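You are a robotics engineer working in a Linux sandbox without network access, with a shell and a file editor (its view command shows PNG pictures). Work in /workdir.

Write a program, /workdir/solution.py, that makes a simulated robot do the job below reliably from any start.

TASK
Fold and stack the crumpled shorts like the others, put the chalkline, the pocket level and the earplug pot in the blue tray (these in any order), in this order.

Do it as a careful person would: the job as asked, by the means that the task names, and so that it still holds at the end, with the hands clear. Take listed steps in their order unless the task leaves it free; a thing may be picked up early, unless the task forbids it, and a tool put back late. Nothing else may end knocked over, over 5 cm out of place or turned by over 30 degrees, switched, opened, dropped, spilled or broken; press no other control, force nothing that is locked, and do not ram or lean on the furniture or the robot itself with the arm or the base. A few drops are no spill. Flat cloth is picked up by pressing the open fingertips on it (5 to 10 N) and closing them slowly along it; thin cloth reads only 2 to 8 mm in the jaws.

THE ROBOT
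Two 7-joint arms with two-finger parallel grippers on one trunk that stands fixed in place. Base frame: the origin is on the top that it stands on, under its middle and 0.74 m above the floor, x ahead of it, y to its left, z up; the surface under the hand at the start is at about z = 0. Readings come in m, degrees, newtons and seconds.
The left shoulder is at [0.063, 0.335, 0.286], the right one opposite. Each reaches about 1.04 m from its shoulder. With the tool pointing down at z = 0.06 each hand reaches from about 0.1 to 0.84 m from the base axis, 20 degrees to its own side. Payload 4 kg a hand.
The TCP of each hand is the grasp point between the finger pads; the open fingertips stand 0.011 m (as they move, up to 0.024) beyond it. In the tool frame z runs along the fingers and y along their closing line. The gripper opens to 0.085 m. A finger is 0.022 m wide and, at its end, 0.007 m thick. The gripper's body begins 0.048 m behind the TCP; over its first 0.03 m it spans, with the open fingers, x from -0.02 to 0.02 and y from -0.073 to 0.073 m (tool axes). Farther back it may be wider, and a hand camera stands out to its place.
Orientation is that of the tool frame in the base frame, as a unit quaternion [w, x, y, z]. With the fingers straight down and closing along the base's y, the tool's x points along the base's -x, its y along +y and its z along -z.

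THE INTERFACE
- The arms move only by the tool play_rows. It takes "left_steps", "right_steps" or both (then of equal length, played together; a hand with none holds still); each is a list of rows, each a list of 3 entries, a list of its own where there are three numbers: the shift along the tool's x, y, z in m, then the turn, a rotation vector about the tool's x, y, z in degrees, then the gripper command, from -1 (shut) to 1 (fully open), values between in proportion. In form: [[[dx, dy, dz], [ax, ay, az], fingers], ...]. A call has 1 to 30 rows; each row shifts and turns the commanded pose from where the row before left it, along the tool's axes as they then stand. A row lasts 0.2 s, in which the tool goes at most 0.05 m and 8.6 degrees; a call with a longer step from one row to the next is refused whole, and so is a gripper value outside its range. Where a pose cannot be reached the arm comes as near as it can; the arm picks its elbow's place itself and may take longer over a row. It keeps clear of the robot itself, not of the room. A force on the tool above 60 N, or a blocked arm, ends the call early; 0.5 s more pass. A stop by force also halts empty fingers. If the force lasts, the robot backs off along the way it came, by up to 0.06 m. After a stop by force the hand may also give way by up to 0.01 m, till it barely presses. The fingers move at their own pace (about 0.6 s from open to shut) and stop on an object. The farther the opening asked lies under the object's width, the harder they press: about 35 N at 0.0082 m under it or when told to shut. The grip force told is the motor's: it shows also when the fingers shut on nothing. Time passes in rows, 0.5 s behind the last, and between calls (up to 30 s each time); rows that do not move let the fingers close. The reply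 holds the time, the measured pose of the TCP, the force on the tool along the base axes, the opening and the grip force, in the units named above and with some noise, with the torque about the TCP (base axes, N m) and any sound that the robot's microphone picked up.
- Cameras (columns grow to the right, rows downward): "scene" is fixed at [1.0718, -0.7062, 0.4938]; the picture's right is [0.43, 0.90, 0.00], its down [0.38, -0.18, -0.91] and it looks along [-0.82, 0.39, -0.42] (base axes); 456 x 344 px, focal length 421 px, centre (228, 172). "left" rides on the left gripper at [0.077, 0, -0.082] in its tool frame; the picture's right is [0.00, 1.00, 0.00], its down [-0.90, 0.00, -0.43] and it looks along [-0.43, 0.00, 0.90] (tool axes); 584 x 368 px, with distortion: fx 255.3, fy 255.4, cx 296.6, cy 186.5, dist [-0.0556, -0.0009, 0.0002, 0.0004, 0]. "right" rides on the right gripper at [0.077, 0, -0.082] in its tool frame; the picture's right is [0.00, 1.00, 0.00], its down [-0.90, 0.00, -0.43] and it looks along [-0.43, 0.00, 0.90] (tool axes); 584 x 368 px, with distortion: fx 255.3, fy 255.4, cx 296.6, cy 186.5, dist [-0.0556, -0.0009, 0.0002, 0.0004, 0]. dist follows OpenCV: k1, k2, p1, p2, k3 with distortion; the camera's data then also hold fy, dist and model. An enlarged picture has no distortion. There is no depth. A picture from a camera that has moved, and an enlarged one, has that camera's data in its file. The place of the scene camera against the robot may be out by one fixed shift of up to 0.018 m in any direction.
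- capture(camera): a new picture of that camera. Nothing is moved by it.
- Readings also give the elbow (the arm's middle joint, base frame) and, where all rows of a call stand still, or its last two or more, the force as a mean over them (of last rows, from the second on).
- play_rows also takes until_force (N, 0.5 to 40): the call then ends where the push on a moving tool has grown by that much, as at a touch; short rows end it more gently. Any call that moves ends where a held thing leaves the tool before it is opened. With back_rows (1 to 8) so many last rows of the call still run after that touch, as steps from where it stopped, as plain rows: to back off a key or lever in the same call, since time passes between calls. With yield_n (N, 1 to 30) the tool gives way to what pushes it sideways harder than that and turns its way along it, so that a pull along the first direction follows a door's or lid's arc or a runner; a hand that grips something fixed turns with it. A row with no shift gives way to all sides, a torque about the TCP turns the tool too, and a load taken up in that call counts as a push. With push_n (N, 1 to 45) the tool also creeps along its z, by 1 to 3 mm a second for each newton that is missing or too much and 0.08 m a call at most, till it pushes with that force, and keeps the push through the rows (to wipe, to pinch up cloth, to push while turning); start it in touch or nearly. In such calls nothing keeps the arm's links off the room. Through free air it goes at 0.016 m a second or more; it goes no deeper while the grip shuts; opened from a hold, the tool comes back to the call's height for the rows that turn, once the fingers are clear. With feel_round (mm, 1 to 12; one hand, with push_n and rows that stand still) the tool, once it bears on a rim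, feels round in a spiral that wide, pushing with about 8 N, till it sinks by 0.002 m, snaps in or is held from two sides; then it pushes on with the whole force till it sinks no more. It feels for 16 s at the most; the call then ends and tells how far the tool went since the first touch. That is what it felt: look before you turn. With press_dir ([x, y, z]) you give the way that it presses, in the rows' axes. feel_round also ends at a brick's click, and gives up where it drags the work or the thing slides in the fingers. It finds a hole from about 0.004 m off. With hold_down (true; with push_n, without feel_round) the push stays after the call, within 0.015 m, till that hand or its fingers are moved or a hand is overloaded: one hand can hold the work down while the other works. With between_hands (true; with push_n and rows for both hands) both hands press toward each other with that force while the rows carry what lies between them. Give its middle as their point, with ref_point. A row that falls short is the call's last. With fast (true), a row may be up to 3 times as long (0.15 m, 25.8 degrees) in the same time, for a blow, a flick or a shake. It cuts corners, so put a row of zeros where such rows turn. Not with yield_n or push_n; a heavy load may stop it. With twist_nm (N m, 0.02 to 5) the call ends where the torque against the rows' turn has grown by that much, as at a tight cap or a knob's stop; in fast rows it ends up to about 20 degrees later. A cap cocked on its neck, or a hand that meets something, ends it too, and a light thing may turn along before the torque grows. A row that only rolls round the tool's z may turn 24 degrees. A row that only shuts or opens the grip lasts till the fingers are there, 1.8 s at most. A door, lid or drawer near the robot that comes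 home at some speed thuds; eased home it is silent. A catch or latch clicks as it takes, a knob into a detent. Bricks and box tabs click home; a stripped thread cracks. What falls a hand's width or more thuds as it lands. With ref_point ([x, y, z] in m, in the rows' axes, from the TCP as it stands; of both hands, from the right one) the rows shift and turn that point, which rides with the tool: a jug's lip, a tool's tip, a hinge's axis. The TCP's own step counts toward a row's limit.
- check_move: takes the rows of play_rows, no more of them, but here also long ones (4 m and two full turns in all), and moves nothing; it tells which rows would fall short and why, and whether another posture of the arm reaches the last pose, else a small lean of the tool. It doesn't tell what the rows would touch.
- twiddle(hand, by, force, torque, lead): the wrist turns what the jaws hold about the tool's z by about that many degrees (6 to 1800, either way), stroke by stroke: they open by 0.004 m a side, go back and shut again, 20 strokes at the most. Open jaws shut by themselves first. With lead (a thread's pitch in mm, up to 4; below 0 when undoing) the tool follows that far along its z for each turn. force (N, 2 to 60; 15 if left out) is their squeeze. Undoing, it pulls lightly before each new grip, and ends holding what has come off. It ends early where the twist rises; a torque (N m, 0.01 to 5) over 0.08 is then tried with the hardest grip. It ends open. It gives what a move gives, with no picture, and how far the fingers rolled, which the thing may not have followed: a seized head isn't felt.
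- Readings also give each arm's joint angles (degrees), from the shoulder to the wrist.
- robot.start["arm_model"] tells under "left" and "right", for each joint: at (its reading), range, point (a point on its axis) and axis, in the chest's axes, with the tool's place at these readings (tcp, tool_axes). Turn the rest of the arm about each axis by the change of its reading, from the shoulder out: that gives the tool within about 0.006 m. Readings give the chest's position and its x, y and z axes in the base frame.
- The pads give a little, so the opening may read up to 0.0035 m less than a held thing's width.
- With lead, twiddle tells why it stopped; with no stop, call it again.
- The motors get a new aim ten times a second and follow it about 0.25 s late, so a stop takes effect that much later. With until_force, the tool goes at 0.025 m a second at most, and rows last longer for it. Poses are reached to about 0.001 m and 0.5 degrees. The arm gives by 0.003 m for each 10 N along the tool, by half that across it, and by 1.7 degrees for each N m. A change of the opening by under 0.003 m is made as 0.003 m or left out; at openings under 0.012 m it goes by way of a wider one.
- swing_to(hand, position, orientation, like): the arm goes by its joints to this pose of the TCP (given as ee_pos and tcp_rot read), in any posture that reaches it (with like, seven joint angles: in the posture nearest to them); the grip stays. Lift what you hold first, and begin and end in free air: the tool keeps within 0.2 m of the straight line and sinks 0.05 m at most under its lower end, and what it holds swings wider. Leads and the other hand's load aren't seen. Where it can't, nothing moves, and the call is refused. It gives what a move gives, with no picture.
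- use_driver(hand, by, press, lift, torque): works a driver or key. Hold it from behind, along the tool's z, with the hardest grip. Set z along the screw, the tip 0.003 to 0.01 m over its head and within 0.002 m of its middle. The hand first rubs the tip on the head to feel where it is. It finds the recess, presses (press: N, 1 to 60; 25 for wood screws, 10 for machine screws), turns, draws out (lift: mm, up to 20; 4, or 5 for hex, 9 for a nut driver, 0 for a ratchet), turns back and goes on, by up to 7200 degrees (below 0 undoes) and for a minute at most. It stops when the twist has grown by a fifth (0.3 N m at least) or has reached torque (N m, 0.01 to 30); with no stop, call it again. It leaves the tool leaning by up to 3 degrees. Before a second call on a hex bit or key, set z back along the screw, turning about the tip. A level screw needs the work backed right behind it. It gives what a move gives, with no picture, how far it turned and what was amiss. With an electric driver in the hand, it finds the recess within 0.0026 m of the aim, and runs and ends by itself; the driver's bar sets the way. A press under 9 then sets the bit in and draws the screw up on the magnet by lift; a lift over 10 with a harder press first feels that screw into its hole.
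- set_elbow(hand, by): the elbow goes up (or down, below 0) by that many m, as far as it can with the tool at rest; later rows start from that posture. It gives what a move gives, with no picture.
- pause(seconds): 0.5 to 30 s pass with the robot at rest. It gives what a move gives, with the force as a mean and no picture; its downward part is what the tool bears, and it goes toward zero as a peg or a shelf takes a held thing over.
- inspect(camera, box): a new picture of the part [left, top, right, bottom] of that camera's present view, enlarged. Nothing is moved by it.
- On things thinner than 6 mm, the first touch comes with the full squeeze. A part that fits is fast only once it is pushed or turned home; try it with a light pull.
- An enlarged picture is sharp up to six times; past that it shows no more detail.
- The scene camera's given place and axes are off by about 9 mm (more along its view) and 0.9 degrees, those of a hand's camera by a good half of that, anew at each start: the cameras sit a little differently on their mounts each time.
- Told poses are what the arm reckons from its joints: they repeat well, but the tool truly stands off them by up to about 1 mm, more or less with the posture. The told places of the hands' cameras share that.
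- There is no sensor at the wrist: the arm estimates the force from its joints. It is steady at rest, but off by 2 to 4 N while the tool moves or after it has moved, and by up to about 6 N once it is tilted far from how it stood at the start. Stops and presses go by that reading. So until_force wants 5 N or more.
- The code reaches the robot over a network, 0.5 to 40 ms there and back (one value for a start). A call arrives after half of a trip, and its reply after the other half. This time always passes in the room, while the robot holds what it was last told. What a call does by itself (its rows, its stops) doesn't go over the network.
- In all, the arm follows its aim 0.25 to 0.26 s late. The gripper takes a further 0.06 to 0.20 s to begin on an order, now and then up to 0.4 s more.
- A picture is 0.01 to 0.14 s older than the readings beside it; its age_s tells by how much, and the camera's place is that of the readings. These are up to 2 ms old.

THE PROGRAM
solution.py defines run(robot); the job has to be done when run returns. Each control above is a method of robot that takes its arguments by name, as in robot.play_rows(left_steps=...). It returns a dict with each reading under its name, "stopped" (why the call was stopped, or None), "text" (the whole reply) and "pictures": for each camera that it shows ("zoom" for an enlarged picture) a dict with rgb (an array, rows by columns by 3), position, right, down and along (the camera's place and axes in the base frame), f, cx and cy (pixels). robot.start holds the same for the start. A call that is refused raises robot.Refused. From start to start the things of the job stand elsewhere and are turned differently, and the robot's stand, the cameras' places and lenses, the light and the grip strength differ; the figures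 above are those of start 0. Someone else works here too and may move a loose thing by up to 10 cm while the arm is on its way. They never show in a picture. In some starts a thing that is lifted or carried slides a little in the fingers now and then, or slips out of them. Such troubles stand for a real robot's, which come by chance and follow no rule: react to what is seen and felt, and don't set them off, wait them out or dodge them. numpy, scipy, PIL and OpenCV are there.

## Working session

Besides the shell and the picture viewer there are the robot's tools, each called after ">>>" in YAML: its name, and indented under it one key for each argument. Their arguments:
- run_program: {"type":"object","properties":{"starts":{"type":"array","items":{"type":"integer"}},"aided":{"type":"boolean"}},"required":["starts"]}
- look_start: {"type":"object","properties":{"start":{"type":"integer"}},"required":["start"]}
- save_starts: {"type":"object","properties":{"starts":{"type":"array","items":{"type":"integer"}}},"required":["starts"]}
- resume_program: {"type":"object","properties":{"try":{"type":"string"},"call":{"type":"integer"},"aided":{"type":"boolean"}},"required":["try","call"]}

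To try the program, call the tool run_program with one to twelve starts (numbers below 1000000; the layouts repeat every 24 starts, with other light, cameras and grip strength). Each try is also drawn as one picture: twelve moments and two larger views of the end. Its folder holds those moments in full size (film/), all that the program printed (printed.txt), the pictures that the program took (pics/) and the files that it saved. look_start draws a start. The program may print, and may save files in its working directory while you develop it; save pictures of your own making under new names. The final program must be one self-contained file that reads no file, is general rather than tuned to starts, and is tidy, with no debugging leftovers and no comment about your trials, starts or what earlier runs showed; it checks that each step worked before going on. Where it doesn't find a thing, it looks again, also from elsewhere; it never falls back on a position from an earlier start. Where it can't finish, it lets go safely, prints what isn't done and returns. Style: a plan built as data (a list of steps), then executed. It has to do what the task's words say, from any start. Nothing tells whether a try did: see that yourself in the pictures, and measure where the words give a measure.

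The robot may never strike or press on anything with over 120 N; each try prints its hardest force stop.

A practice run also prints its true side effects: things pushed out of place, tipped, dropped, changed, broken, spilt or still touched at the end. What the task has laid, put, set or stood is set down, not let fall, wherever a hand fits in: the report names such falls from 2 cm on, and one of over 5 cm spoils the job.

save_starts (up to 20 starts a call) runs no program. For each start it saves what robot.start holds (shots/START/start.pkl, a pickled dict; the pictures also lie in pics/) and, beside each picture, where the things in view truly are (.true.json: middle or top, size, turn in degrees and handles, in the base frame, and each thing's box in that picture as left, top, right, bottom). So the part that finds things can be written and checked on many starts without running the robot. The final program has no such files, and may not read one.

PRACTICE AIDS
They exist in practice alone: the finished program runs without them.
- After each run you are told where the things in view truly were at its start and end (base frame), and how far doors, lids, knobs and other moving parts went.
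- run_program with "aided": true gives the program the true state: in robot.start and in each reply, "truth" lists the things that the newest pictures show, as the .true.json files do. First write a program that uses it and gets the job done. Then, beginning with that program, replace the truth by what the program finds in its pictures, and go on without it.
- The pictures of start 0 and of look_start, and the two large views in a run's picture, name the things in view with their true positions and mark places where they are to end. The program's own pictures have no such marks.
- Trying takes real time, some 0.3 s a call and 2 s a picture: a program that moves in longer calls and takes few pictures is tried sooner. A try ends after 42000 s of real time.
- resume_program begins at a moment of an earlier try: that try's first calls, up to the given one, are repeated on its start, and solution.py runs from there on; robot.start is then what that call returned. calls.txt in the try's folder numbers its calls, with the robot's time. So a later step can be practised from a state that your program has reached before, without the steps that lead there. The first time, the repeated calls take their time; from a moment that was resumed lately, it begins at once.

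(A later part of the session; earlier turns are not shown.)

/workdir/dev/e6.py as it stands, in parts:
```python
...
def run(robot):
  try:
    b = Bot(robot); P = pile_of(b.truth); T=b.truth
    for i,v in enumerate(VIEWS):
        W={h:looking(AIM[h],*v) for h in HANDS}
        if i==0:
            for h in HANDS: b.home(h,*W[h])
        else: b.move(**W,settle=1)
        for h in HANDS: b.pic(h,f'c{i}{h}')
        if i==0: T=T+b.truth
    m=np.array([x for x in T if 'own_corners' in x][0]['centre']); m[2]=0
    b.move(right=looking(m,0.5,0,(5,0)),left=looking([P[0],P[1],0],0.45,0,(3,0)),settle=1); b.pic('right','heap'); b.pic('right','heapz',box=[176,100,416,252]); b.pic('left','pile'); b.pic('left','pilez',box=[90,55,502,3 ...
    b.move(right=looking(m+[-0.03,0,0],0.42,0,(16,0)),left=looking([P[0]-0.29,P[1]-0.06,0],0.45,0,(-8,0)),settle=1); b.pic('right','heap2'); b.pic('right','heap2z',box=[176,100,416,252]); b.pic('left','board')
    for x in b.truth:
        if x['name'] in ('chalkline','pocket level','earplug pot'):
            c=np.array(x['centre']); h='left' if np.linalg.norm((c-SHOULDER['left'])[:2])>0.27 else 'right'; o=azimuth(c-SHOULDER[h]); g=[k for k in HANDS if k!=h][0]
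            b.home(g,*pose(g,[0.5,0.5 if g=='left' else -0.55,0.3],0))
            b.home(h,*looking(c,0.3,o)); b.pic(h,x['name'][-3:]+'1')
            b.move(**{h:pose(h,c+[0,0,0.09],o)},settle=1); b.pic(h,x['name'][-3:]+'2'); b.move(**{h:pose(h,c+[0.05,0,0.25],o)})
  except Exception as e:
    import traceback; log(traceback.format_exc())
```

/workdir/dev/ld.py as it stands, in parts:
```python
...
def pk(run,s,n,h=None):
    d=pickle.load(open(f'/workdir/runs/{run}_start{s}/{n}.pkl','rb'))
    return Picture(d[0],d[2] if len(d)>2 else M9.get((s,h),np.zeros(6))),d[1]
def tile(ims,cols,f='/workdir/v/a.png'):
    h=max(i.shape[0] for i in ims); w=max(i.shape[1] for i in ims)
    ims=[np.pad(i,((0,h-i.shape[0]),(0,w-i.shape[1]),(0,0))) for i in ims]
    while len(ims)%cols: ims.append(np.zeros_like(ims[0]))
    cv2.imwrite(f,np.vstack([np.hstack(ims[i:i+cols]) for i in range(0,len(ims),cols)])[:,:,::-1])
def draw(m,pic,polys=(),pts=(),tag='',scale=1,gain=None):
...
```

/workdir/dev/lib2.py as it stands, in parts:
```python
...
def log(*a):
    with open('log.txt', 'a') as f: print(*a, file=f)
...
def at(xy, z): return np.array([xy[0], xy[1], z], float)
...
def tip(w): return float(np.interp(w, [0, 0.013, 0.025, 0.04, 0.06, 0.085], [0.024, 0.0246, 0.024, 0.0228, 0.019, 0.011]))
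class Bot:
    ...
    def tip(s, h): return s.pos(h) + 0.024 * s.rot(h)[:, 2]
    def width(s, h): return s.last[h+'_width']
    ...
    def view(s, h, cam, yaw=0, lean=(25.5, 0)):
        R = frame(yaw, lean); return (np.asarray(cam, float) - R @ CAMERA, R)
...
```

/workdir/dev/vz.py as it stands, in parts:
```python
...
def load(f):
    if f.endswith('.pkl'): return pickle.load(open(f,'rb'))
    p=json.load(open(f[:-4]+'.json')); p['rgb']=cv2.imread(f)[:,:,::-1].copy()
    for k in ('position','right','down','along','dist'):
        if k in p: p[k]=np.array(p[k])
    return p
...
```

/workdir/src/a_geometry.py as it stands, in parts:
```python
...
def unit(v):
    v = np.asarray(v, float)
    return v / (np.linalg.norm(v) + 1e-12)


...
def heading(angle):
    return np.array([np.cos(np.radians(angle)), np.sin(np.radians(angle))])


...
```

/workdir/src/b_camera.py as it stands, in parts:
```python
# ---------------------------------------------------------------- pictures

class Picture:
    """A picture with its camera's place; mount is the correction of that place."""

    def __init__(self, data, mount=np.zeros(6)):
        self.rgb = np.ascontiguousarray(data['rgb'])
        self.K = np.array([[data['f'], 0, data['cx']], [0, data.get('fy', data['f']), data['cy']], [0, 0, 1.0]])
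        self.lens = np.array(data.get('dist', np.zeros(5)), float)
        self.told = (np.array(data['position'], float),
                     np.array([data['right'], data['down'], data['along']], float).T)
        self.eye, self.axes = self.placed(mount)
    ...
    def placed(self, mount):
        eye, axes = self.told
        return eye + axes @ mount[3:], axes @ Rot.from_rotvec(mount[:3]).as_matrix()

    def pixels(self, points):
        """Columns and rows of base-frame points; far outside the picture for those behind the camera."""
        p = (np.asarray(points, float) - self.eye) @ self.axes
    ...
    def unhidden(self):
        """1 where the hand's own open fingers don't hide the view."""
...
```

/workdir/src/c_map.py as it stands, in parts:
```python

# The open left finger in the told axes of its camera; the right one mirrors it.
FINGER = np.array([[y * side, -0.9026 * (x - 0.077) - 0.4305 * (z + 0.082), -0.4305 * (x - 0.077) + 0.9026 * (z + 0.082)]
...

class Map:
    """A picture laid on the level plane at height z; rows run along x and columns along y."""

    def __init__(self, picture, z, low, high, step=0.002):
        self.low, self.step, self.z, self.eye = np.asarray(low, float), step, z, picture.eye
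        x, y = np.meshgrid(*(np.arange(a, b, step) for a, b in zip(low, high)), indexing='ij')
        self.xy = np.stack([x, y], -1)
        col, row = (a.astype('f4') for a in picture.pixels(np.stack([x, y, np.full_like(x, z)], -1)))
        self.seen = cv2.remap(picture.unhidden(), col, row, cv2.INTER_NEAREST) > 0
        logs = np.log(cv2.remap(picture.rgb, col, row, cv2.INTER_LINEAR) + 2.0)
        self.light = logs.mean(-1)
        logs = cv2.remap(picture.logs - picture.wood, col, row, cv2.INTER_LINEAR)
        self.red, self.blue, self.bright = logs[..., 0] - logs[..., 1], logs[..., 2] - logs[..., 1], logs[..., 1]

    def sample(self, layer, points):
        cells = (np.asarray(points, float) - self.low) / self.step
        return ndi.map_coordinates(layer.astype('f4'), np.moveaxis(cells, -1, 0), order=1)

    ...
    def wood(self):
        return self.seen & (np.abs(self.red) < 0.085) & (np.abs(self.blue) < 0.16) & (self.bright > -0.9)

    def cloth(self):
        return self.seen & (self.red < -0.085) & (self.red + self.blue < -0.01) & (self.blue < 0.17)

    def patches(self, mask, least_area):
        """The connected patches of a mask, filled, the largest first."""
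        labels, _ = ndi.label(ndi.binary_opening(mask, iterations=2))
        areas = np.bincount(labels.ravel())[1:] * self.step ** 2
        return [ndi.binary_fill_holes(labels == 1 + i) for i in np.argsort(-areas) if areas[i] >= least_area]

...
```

View /workdir/v/a.png

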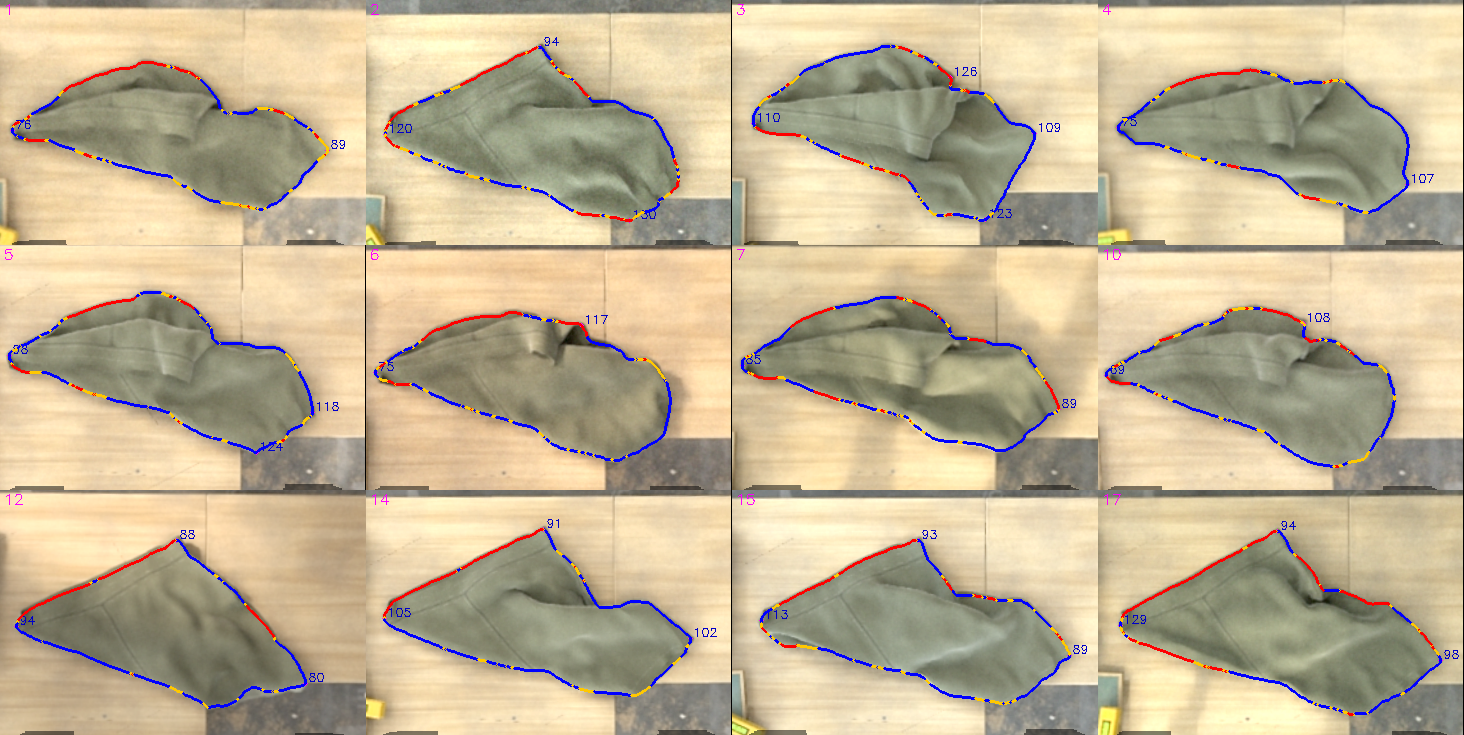

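```bash
cd /workdir; cat > /tmp/a.py <<'E'
exec(open('/workdir/dev/ld.py').read())
import json
for s in range(24):
    T={}
    for f in glob.glob(f'/workdir/shots/{s}/pics/*.true.json'):
        for x in json.load(open(f))['things']: T[x['name']]=x
    if s==0: print(T.keys(), T['blue tray'],T.get('chalkline'))
    g=lambda x: x.get('centre') or x.get('top') or x.get('top_centre') or [v for v in x.values() if isinstance(v,list)][0]
    print(s,' '.join('%s %s %s/%s'%(k[:4],np.round(g(T[k]),3).tolist(),T[k].get('yaw'),T[k].get('tilt')) for k in ('chalkline','pocket level','earplug pot','blue tray') if k in T).replace(', ',',').replace('0.','.'))
ims=[]
for s in (9,13,14,16,19,22):
    p,t=pk('009',s,'board','left'); 
    tr=[x for x in t if 'tray' in x['name']]
    if not tr: continue
    c=np.array(g(tr[0])[:2])
    m=Map(p,0.025,[0.05,c[1]-0.33],[0.45,c[1]+0.17],0.001); ims.append(draw(m,p,tag=str(s)))
tile(ims,3)
E
python3 /tmp/a.py
```

```text
dict_keys(['green work shorts', 'chalkline', 'blue tray', 'pocket level', 'earplug pot', 'folded green shorts', 'pocket job board']) {'name': 'blue tray', 'top': [0.23, 0.195, 0.013], 'size': [0.18, 0.14], 'yaw': 0.0} {'name': 'chalkline', 'centre': [0.224, -0.023, 0.023], 'size': [0.082, 0.05, 0.028], 'yaw': -97.0, 'tilt': 0, 'foot_top_z': [0.009, 0.037]}
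0 chal [.224,-.023,.023] -97.0/0 pock [.129,-.033,.019] 173.0/0 earp [.106,.038,.025] 72.0/20 blue [.23,.195,.013] .0/None
1 chal [.164,.099,.023] 167.0/0 pock [.277,.002,.019] 71.0/0 earp [.201,-.002,.029] -107.0/0 blue [.269,.237,.013] 1.0/None
2 chal [.211,.199,.023] 2.0/0 pock [.254,.082,.019] 32.0/0 earp [.163,.108,.029] 93.0/0 blue [.265,.331,.029] -4.0/0
3 chal [.169,.01,.023] 25.0/0 pock [.216,-.11,.019] 117.0/0 earp [.336,-.033,.029] -1.0/0 blue [.272,.138,.029] -1.0/0
4 chal [.232,-.094,.023] 8.0/0 pock [.254,-.212,.019] -82.0/0 earp [.318,-.1,.029] 151.0/0 blue [.272,.042,.029] 2.0/0
5 chal [.236,.243,.023] -22.0/0 pock [.177,.138,.019] -171.0/0 earp [.323,.199,.029] -5.0/0 blue [.269,.374,.013] -5.0/None
6 chal [.236,.21,.023] 6.0/0 pock [.179,.133,.019] -158.0/0 earp [.327,.192,.029] 77.0/0 blue [.28,.345,.029] .0/0
7 chal [.193,.239,.023] -97.0/0 pock [.219,.136,.019] -141.0/0 earp [.32,.215,.029] -3.0/0 blue [.26,.388,.029] -3.0/0
8 chal [.184,-.01,.023] -29.0/0 pock [.289,-.098,.019] 137.0/0 earp [.32,-.011,.029] 1.0/0 blue [.224,.144,.013] 1.0/None
9 chal [.199,-.014,.023] 14.0/0 pock [.196,-.097,.019] 18.0/0 earp [.315,-.033,.029] 8.0/0 blue [.225,.126,.029] 8.0/0
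10 chal [.219,.193,.023] 9.0/0 pock [.214,.086,.019] 64.0/0 earp [.333,.163,.029] 3.0/0 blue [.256,.33,.029] 3.0/0
11 chal [.236,-.09,.023] 6.0/0 pock [.201,-.208,.019] 112.0/0 earp [.319,-.12,.029] -178.0/0 blue [.28,.045,.029] .0/0
12 chal [.163,.228,.023] -96.0/0 pock [.237,.145,.019] 103.0/0 earp [.317,.207,.029] 1.0/0 blue [.245,.376,.029] 1.0/0
13 chal [.305,.106,.023] 63.0/0 pock [.162,.129,.018] -153.0/10 earp [.331,.233,.029] 4.0/0 blue [.28,.345,.029] .0/0
14 chal [.165,.125,.023] -58.0/14 pock [.308,.116,.019] -10.0/0 earp [.12,.201,.02] 96.0/88 blue [.27,.369,.029] 2.0/0
15 chal [.215,.211,.023] 1.0/0 pock [.262,.099,.019] -115.0/0 earp [.329,.183,.029] 4.0/0 blue [.249,.348,.029] 4.0/0
16 chal [.225,.225,.023] 1.0/0 pock [.211,.135,.019] -116.0/0 earp [.315,.071,.02] -177.0/88 blue [.26,.363,.029] 4.0/0
17 chal [.246,.201,.023] 4.0/0 pock [.261,.087,.019] 172.0/0 earp [.334,.152,.029] -2.0/0 blue [.272,.324,.029] -2.0/0
18 chal [.212,-.005,.023] 2.0/0 pock [.192,-.108,.019] 7.0/0 earp [.321,-.047,.029] -4.0/0 blue [.265,.127,.029] -4.0/0
19 chal [.228,.105,.023] 8.0/0 pock [.153,.019,.017] 136.0/10 earp [.295,.016,.029] 2.0/0 blue [.268,.241,.013] 2.0/None
20 chal [.229,.209,.023] 9.0/0 pock [.214,.089,.019] -22.0/0 earp [.321,.109,.029] -145.0/0 blue [.266,.347,.029] 3.0/0
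21 chal [.136,.01,.023] 6.0/0 pock [.211,-.118,.018] -74.0/10 earp [.216,-.015,.029] 172.0/0 blue [.18,.145,.013] .0/None
22 chal [.105,-.056,.021] -158.0/10 pock [.136,-.133,.019] -174.0/0 earp [.298,-.075,.029] .0/0 blue [.23,.095,.029] .0/0
23 chal [.259,.177,.023] 89.0/0 pock [.295,.085,.019] 156.0/0 earp [.34,.17,.029] 2.0/0 blue [.266,.337,.029] 2.0/0
```

View /workdir/v/a.png

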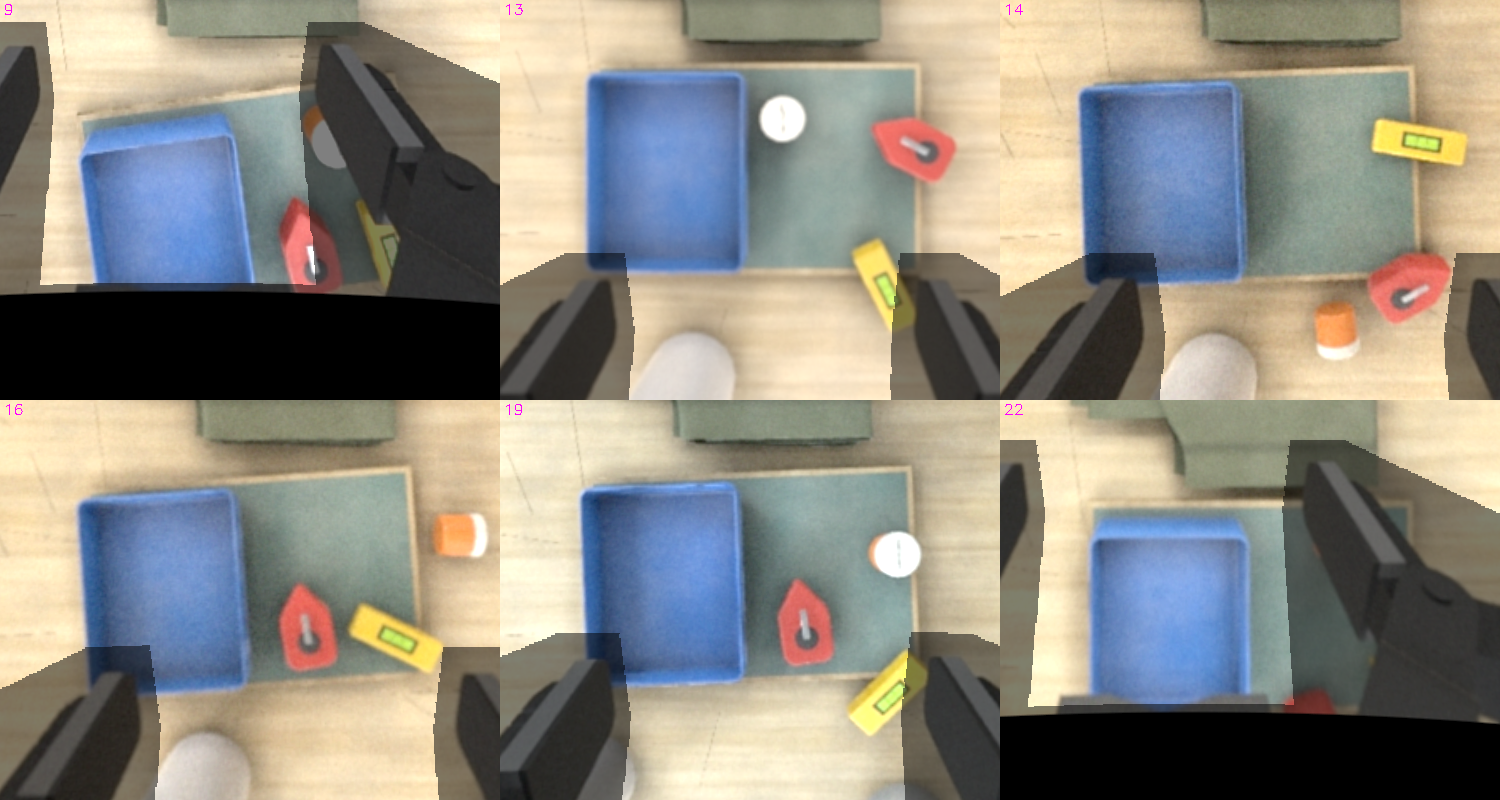

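```bash
cd /workdir; cat > /tmp/a.py <<'E'
exec(open('/workdir/dev/ld.py').read())
from collections import defaultdict
D=defaultdict(list)
for s in (0,9,11,13,14,16,19,21,22,23):
  for n in ('c0left','c2left','c4left','board'):
    p,t=pk('009',s,n,'left'); un=p.unhidden()
    def add(name,P):
        c,r=p.pixels(np.array(P)); c,r=int(round(float(c))),int(round(float(r)))
        if 0<=c<584 and 0<=r<368 and un[r,c]:
            l=p.logs[r,c]-p.wood; D[name].append([l[0]-l[1],l[2]-l[1],l[1],p.rgb[r,c].max()])
    for x in t:
        c=np.array(x.get('centre') or x.get('top')); a=heading(x.get('yaw',0) or 0)
        if x['name']=='chalkline': add('chalk',at(c[:2]+a[::-1]*[-1,1]*0.016,c[2]+0.014))
        if x['name']=='pocket level': add('level',at(c[:2]+a*0.032,c[2]+0.01)); add('vial',at(c[:2],c[2]+0.01))
        if x['name']=='earplug pot':
            if x['tilt']<30:
                add('lid',c+[0.008,0.008,0.02]); e=unit((p.eye-c)[:2])
                if np.linalg.norm((p.eye-c)[:2])>0.2: add('side',at(c[:2]+e*0.02,c[2]-0.006))
            else: add('side',c+[0,0,0.02])
        if x['name']=='blue tray': add('tray',at(c[:2],0.013))
        if x['name']=='pocket job board': add('board',at(c[:2]+[0,-0.01],0.009)); add('board',at(c[:2]+[0.07,-0.08],0.009))
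        if x['name'].startswith('folded'): add('cloth',at(c[:2],0.03)); add('cloth',at(c[:2]+[0.1,-0.1],0.03))
    add('base',[0.07,0.33,0.1])
for k,v in D.items(): print(k,len(v),*[np.percentile(np.array(v)[:,i],[3,15,50,85,97]).round(2) for i in range(4)])
E
python3 /tmp/a.py
```

```text
tray 52 [-0.49 -0.48 -0.45 -0.41 -0.32] [0.6  0.67 0.7  0.72 0.73] [-0.74 -0.67 -0.56 -0.49 -0.45] [105.   115.   124.5  140.   152.47]
lid 13 [-0.12 -0.12 -0.11 -0.1  -0.1 ] [0.19 0.19 0.2  0.22 0.23] [0.18 0.21 0.26 0.28 0.3 ] [176.96 187.2  192.   204.   217.28]
side 12 [0.29 0.41 0.49 0.53 0.55] [-0.77 -0.71 -0.46 -0.26 -0.07] [-0.97 -0.9  -0.43 -0.37 -0.36] [105.98 122.35 150.   174.75 179.34]
cloth 63 [-0.17 -0.16 -0.15 -0.14 -0.13] [-0.01  0.01  0.02  0.03  0.04] [-0.72 -0.65 -0.59 -0.57 -0.54] [69.86 72.3  78.   85.7  90.14]
board 29 [-0.34 -0.33 -0.27 -0.24 -0.  ] [0.02 0.17 0.2  0.22 0.23] [-1.13 -1.02 -0.86 -0.37  0.23] [ 42.    48.2   63.   104.8  201.16]
chalk 23 [0.43 0.7  0.89 0.96 0.98] [0.12 0.14 0.17 0.2  0.25] [-1.17 -1.06 -0.99 -0.79 -0.49] [129.96 135.3  148.   165.8  177.  ]
level 15 [0.05 0.05 0.06 0.07 0.08] [-0.95 -0.91 -0.89 -0.65 -0.59] [0.01 0.02 0.07 0.09 0.16] [164.84 167.1  180.   199.5  210.12]
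vial 17 [-0.37 -0.37 -0.35 -0.33 -0.32] [-0.91 -0.89 -0.86 -0.78 -0.67] [0.04 0.08 0.15 0.17 0.25] [140.92 150.2  168.   189.   207.08]
base 4 [-0.09 -0.09 -0.08 -0.07 -0.07] [0.19 0.19 0.2  0.21 0.22] [-0.35 -0.3  -0.21 -0.15 -0.11] [109.45 111.25 114.5  137.55 152.31]
```

```bash
cd /workdir; cat > src/a_geometry.py <<'E'
"""Folds the crumpled shorts onto the pile, then puts three small things in the blue tray.

Lengths are in m and angles in degrees, in the base frame: x ahead, y to the left, z up from the table.
"""
from collections import namedtuple

import cv2
import numpy as np
from scipy import ndimage as ndi
from scipy.spatial.transform import Rotation as Rot, Slerp

HANDS = ('left', 'right')
SHOULDER = {'left': np.array([0.063, 0.335, 0.286]), 'right': np.array([0.063, -0.335, 0.286])}
CAMERA = np.array([0.077, 0.0, -0.082])     # a hand's camera, in the tool's axes
CAMERA_TILT = 25.5
WIDE_OPEN = 0.085
HOVER = 0.2                                 # height of the fingertips for a last look, and for swings

# The shorts, laid flat.
WAIST = 0.37
BAND = 0.04                                 # from the waist's edge to the waistband's seam
LENGTH = 0.46
HEM = 0.255                                 # width of a leg
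FLARE = 0.10                                # how much farther out a hem's corner lies than the waist's
SIDE = float(np.hypot(LENGTH, FLARE))
CROSS_FOLD = 0.268                          # from the waist's edge
FOLDED_THICKNESS = 0.016


class Trouble(Exception):
    """A step did not work; it may be tried again."""


class Unfolded(Trouble):
    """The shorts do not lie as the earlier steps should have left them."""


# ---------------------------------------------------------------- geometry

def unit(v):
    v = np.asarray(v, float)
    return v / (np.linalg.norm(v) + 1e-12)


def dist(a, b):
    return float(np.linalg.norm(np.asarray(a, float) - b))


def azimuth(v):
    return float(np.degrees(np.arctan2(v[1], v[0])))


def heading(angle):
    return np.array([np.cos(np.radians(angle)), np.sin(np.radians(angle))])


def left_of(v):
    return np.array([-v[1], v[0]])


def wrap(angle, span=360):
    return (angle + span / 2) % span - span / 2


def at(xy, z):
    return np.array([xy[0], xy[1], z], float)


def mix(a, b, share):
    return np.asarray(a, float) * (1 - share) + np.asarray(b, float) * share


def fit_line(points, way):
    """A point on the line through most of the points, and its direction, turned to run with way."""
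    line = cv2.fitLine(np.asarray(points, 'f4') * 1000, cv2.DIST_HUBER, 1.5, 0.01, 0.001).ravel().astype(float)
    return line[2:] / 1000, line[:2] * np.sign(line[:2] @ way)


def box_distance(points, centre, way, half_length, half_width):
    """The least distance from the points to a rectangle that lies along way."""
    local = np.abs((points - centre) @ np.array([way, left_of(way)]).T) - [half_length, half_width]
    return float((np.linalg.norm(np.maximum(local, 0), axis=1) + np.minimum(local.max(1), 0)).min(initial=1.0))
E
python3 - <<'E'
s=open('/workdir/src/b_camera.py').read()
i=s.index("# The open left finger") if "# The open left finger" in s else len(s)
s=s[:i].rstrip()+'\n'
s=s.replace('''# ---------------------------------------------------------------- pictures

''','''

# ---------------------------------------------------------------- pictures

# Corners of one open finger, in the tool's axes.
FINGER = np.array([(x * side, y, z) for side in (1, -1) for x, y, z in
                   [(0.012, 0.041, 0.012), (0.012, 0.051, 0.012), (0.014, 0.062, -0.02), (0.021, 0.075, -0.04),
                    (0.021, 0.030, -0.045), (0.021, 0.075, -0.065), (0.021, 0.020, -0.065)]])


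''')
s=s.replace('''        eye, axes = self.told
        for side in (1, -1):
            p = ((FINGER * [side, 1, 1]) @ axes.T + eye - self.eye) @ self.axes
''','''        eye, axes = self.told
        tool = axes @ Rot.from_euler('zx', (-90, CAMERA_TILT), degrees=True).as_matrix()
        for side in (1, -1):
            p = ((FINGER * [1, side, 1] - CAMERA) @ tool.T + eye - self.eye) @ self.axes
''')
open('/workdir/src/b_camera.py','w').write(s)
c=open('/workdir/src/c_map.py').read()
c='\n\n'+c[c.index('class Map:'):]
open('/workdir/src/c_map.py','w').write(c)
from scipy.spatial.transform import Rotation as Rot
import numpy as np
print(Rot.from_euler('zx', (-90, 25.5), degrees=True).as_matrix().round(2))
E
```

```text
[[ 0.    1.    0.  ]
 [-0.9   0.   -0.43]
 [-0.43  0.    0.9 ]]
```

```bash
cd /workdir; cat > src/d_cloth.py <<'E'


# ---------------------------------------------------------------- what the pictures show

Corner = namedtuple('Corner', 'tip inward angle index')
Pile = namedtuple('Pile', 'corner away outline')    # where its two folds meet; the way from waist to fold
Item = namedtuple('Item', 'centre way outline')


class Shape:
    """A piece of cloth as one picture shows it."""

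    def __init__(self, view, patch):
        self.view, self.outline = view, view.outline(patch)
        self.area = patch.sum() * view.step ** 2
        self.middle = (self.outline.min(0) + self.outline.max(0)) / 2
        self.radius = float(np.linalg.norm(self.outline - self.middle, axis=1).max())
        self.whole = (ndi.binary_dilation(patch, iterations=2) & ~view.seen).sum() * view.step < 0.06

    def corners(self, arm=14, widest=140):
        """The convex corners; arm is the number of outline points to either side that make one."""
        def towards(far, near):
            way = np.roll(self.outline, -far, 0) - np.roll(self.outline, -near, 0)
            return np.degrees(np.arctan2(way[:, 1], way[:, 0]))

        blunt = (towards(-arm, 0) - towards(arm, 0)) % 360
        angle = (towards(-arm, -2) - towards(arm, 2)) % 360
        inward = towards(arm, 2) + angle / 2
        sharpest = (blunt == ndi.minimum_filter1d(blunt, 2 * arm + 1, mode='wrap')) & (blunt < widest)
        return [Corner(self.outline[i], heading(inward[i]), angle[i], i) for i in np.flatnonzero(sharpest)]

    def corner_near(self, point, within, arm=14):
        near = [c for c in self.corners(arm) if dist(c.tip, point) < within]
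        return min(near, key=lambda c: dist(c.tip, point) + c.angle * 4e-4, default=None)

    def between(self, first, second):
        """The outline counterclockwise from one corner to another."""
        return np.roll(self.outline, -first.index, 0)[:(second.index - first.index) % len(self.outline) + 1]

    def seam(self, edge):
        """How plainly the waistband's dark seam runs alongside a stretch of the outline."""
        edge = ndi.gaussian_filter1d(edge, 4, axis=0, mode='nearest')
        along = edge[12:] - edge[:-12]
        inward = along[:, ::-1] * [-1, 1] / np.linalg.norm(along, axis=1, keepdims=True)
        depths = np.arange(BAND - 0.016, BAND + 0.012, 0.001)
        light = self.view.sample(self.view.light, edge[6:-6, None] + inward[:, None] * depths[:, None])
        light = ndi.uniform_filter1d(light, 13, axis=0)
        return float(np.median((np.minimum(light[:, :-8], light[:, 8:]) - light[:, 4:-4]).max(1)))

    def waist(self):
        """The two corners of the waistband, the left one first, if all of it lies free."""
        found = []
        for first in self.corners():
            for second in self.corners():
                edge, span = self.between(first, second), dist(first.tip, second.tip)
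                if WAIST - 0.04 < span < WAIST + 0.025 and len(edge) * 0.002 < 1.13 * span:
                    found.append((self.seam(edge), first, second))
        seam, first, second = max(found, key=lambda f: f[0], default=(0, None, None))
        if seam < 0.025:
            return None
        way = azimuth(second.tip - first.tip)
        ends = first._replace(inward=heading(way + 48)), second._replace(inward=heading(way + 132))
        return sorted(ends, key=lambda c: -c.tip[1])


def as_pile(shape):
    """The shape as a pile of folded shorts, or None if it lacks the two straight, square folds."""
    for corner in shape.corners(40, 105):
        if corner.inward @ heading(135) > 0.9:
            run = np.roll(shape.outline, -corner.index, 0)
            cross, centre = run[8:115], run[-115:-8]
            (p, across), (q, away) = fit_line(cross, [0, 1]), fit_line(centre, [1, 0])
            bent = np.abs(np.r_[(cross - p) @ left_of(across), (centre - q) @ left_of(away)])
            if np.percentile(bent, 85) < 0.004 and abs(across @ away) < 0.1:
                meeting = q + away * ((p - q) @ left_of(across)) / (away @ left_of(across))
                return Pile(meeting, unit(away - left_of(across)), shape.outline)
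    return None


def table_edge(view):
    """How far ahead the table ends."""
    top = ndi.binary_opening(view.wood() | view.cloth(), np.ones((15, 15)))
    ends = [np.flatnonzero(column)[-1] for column in top.T if column.any()]
    return float(view.low[0] + np.median(ends) * view.step)


class Kind(namedtuple('Kind', 'name length width height')):
    """One of the small things, with its size as it lies."""

    def colours(self, view):
        if self.name == 'chalkline':
            return (view.red > 0.5) & (view.blue > -0.12)
        if self.name == 'pocket level':
            return (view.blue < -0.42) & (view.red < 0.2)
        return view.orange() | view.white()

    def find(self, view):
        """The patch of this thing's colours that is most nearly of its size, or None."""
        found = []
        for patch in view.patches(self.colours(view) & view.seen, 0.4 * self.length * self.width):
            outline = view.outline(patch)
            centre, sides, turn = cv2.minAreaRect((outline * 1000).astype('f4'))
            misfit = abs(np.log(max(sides) / 1000 / self.length)) + abs(np.log(min(sides) / 1000 / self.width))
            if misfit < 0.75:
                found.append((misfit, Item(np.array(centre) / 1000, self.way(view, patch), outline)))
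        return min(found, key=lambda f: f[0], default=(0, None))[1]

    def way(self, view, patch):
        """The direction in which the thing lies; None for a pot that stands."""
        if self.length > self.width:
            return np.linalg.eigh(np.cov(view.xy[patch].T))[1][:, 1]
        body = view.orange() & patch
        if body.sum() < 0.5 * patch.sum():
            return None
        return heading(cv2.minAreaRect((view.xy[body] * 1000).astype('f4'))[2])


CHALKLINE = Kind('chalkline', 0.082, 0.050, 0.028)
LEVEL = Kind('pocket level', 0.090, 0.032, 0.020)
POT = Kind('earplug pot', 0.042, 0.042, 0.040)
KINDS = (CHALKLINE, LEVEL, POT)
TRAY_RIM, TRAY_FLOOR, TRAY_WALL = 0.049, 0.013, 0.006


class Tray(namedtuple('Tray', 'centre way half outline')):
    """The tray; half holds half its inner length and width."""

    @classmethod
    def find(cls, view):
        for patch in view.patches(view.seen & (view.blue > 0.42) & (view.red < -0.24), 0.012):
            outline = view.outline(patch)
            centre, sides, turn = cv2.minAreaRect((outline * 1000).astype('f4'))
            half = np.array(sorted(sides, reverse=True)) / 2000 - TRAY_WALL
            return cls(np.array(centre) / 1000, heading(turn + 90 * (sides[1] > sides[0])), half, outline)
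        return None

    def point(self, along, across):
        return self.centre + self.way * along + left_of(self.way) * across

    def walls(self):
        ends = [self.point(*(self.half * signs)) for signs in ((1, 1), (-1, 1), (-1, -1), (1, -1), (1, 1))]
        return np.concatenate([np.linspace(a, b, 40) for a, b in zip(ends, ends[1:])])

    def holds(self, item):
        local = np.abs((item.outline - self.centre) @ np.array([self.way, left_of(self.way)]).T)
        return bool((local < self.half + 0.004).all())
E
python3 - <<'E'
c=open('/workdir/src/c_map.py').read()
c=c.replace('''    def patches(self''','''    def orange(self):
        return (self.red > 0.24) & (self.blue < -0.22)

    def white(self):
        return (np.abs(self.red + 0.1) < 0.09) & (np.abs(self.blue - 0.2) < 0.13) & (self.bright > -0.02)

    def patches(self''').replace("self.low, self.step, self.z, self.eye = np.asarray(low, float), step, z, picture.eye","self.low, self.step, self.z = np.asarray(low, float), step, z")
open('/workdir/src/c_map.py','w').write(c)
E
cat > /tmp/a.py <<'E'
exec(open('/workdir/dev/ld.py').read())
import warnings
for s in (0,9,11,13,14,16,19,21,22,23):
  out=[]
  for n,h in (('c0left','left'),('pile','left')):
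    p,t=pk('009',s,n,h); P=max([x['centre'] for x in t if x['name'].startswith('folded')],key=lambda c:c[2])
    m=Map(p,0.024,[0.15,-0.6],[0.85,0.7]); r=[q for q in (as_pile(Shape(m,a)) for a in m.patches(m.cloth(),0.02)) if q]
    e=table_edge(Map(p,0,[0.3,-0.6],[0.95,0.4]))
    out.append('%s %.1f e%.3f'%((r[0].corner-P[:2]).round(3),azimuth(r[0].away),e-P[0]) if r else 'none')
  print(s,out)
for s in (0,9,11,13,14,16,19,21,22,23):
  out=[]
  for K,n in zip(KINDS,('ine','vel','pot')):
   for v in '12':
    f=f'/workdir/runs/009_start{s}/{n}{v}.pkl'
    if not os.path.exists(f): out.append('-'); continue
    d=pickle.load(open(f,'rb')); x=[x for x in d[1] if x['name']==K.name]
    if not x: out.append('?'); continue
    c=np.array(x[0]['centre']); h='left' if np.linalg.norm((c-SHOULDER['left'])[:2])>0.27 else 'right'
    p,t=pk('009',s,n+v,h); m=Map(p,0.005+K.height*0.8,c[:2]-0.15,c[:2]+0.15,0.0015); it=K.find(m)
    out.append('none' if it is None else '%s%s'%(np.round((it.centre-c[:2])*1000).astype(int).tolist(),'' if it.way is None else '%+d'%wrap(azimuth(it.way)-x[0]['yaw'],180)))
  print(s,' '.join(out))
E
python3 /tmp/a.py
```

```text
Traceback (most recent call last):
  File "/tmp/a.py", line 6, in <module>
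    p,t=pk('009',s,n,h); P=max([x['centre'] for x in t if x['name'].startswith('folded')],key=lambda c:c[2])
                           ~~~^^^^^^^^^^^^^^^^^^^^^^^^^^^^^^^^^^^^^^^^^^^^^^^^^^^^^^^^^^^^^^^^^^^^^^^^^^^^^^
ValueError: max() iterable argument is empty
```

```bash
cd /workdir; sed -i "s/p,t=pk('009',s,n,h); P=max(\[x\['centre'\] for x in t if/p,t=pk('009',s,n,h); P=max([x['centre'] for x in pk('009',s,'c0left',h)[1] if/" /tmp/a.py; python3 /tmp/a.py
```

```text
Traceback (most recent call last):
  File "/tmp/a.py", line 6, in <module>
    p,t=pk('009',s,n,h); P=max([x['centre'] for x in pk('009',s,'c0left',h)[1] if x['name'].startswith('folded')],key=lambda c:c[2])
                           ~~~^^^^^^^^^^^^^^^^^^^^^^^^^^^^^^^^^^^^^^^^^^^^^^^^^^^^^^^^^^^^^^^^^^^^^^^^^^^^^^^^^^^^^^^^^^^^^^^^^^^^^^
ValueError: max() iterable argument is empty
```

```bash
cd /workdir; cat >> dev/ld.py <<'E'
import json
def T0(s):
    T={}
    for f in glob.glob(f'/workdir/shots/{s%24}/pics/*.true.json'):
        for x in json.load(open(f))['things']:
            k=x['name']
            if k.startswith('folded'): k='pile' if x['centre'][2]>0.016 else 'under'
            T[k]=x
    return T
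E
python3 - <<'E'
import re
s=open('/tmp/a.py').read()
s=re.sub(r"P=max\(.*c\[2\]\)","P=T0(s).get('pile',{'centre':[0,0,0]})['centre']",s)
open('/tmp/a.py','w').write(s)
E
python3 /tmp/a.py
```

```text
0 ['[ 0.135 -0.148] 0.5 e0.188', '[ 0.136 -0.152] -0.1 e0.186']
9 ['[ 0.136 -0.149] 0.7 e0.190', '[ 0.136 -0.152] 0.1 e0.186']
11 ['[ 0.138 -0.151] 0.6 e0.192', '[ 0.14  -0.154] 0.4 e0.188']
13 ['[ 0.134 -0.151] 0.8 e0.190', '[ 0.134 -0.154] 0.2 e0.188']
14 ['[ 0.133 -0.147] 1.0 e0.190', '[ 0.135 -0.15 ] 0.4 e0.186']
16 ['[ 0.134 -0.148] 0.8 e0.192', '[ 0.136 -0.151] 0.4 e0.188']
19 ['[ 0.136 -0.146] 1.4 e0.192', '[ 0.138 -0.15 ] 0.3 e0.188']
21 ['none', '[ 0.137 -0.155] -1.1 e0.188']
22 ['[ 0.139 -0.15 ] 0.7 e0.194', '[ 0.137 -0.153] -0.1 e0.190']
23 ['[ 0.134 -0.151] 0.7 e0.188', '[ 0.136 -0.155] -0.3 e0.186']
0 [-1, 1]+0 [-1, 3]+3 [0, 1]+0 [-1, 2]+0 [-7, 1] [-7, 4]
9 [1, 1]+0 [1, 1]+0 [0, 0]+0 [1, 1]+0 [2, -1] [-1, 3]
11 [0, 1]+0 [0, 1]-1 [1, 0]+1 [0, 1]+0 [0, 0] [-2, 5]
13 [0, -2]-1 [0, -1]+2 [1, -1]+0 [1, -1]-1 [-1, -2] [-5, 0]
14 [-1, 1]+0 [1, 0]-6 [-1, 1]+0 [0, 2]+0 [6, 1]+89 [5, 6]-87
16 [0, -1]+0 [-1, -1]+4 [0, -1]+0 [0, -3]+0 none [7, 8]+2
19 [-1, 1]+0 [-1, 1]-1 [0, -1]+0 [1, -1]+1 [0, 1] [-3, 5]
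21 [0, 0]+0 [0, 0]+0 [1, 0]+0 [0, 3]+0 [2, 0] [-1, 5]
22 [3, 0]-1 [4, -1]+4 [2, 0]+0 [2, 1]+0 [3, 0] [0, 4]
23 [1, 0]+0 [0, -1]-4 [0, -2]+0 [-1, -1]+0 [-1, -1] [-5, 1]
```

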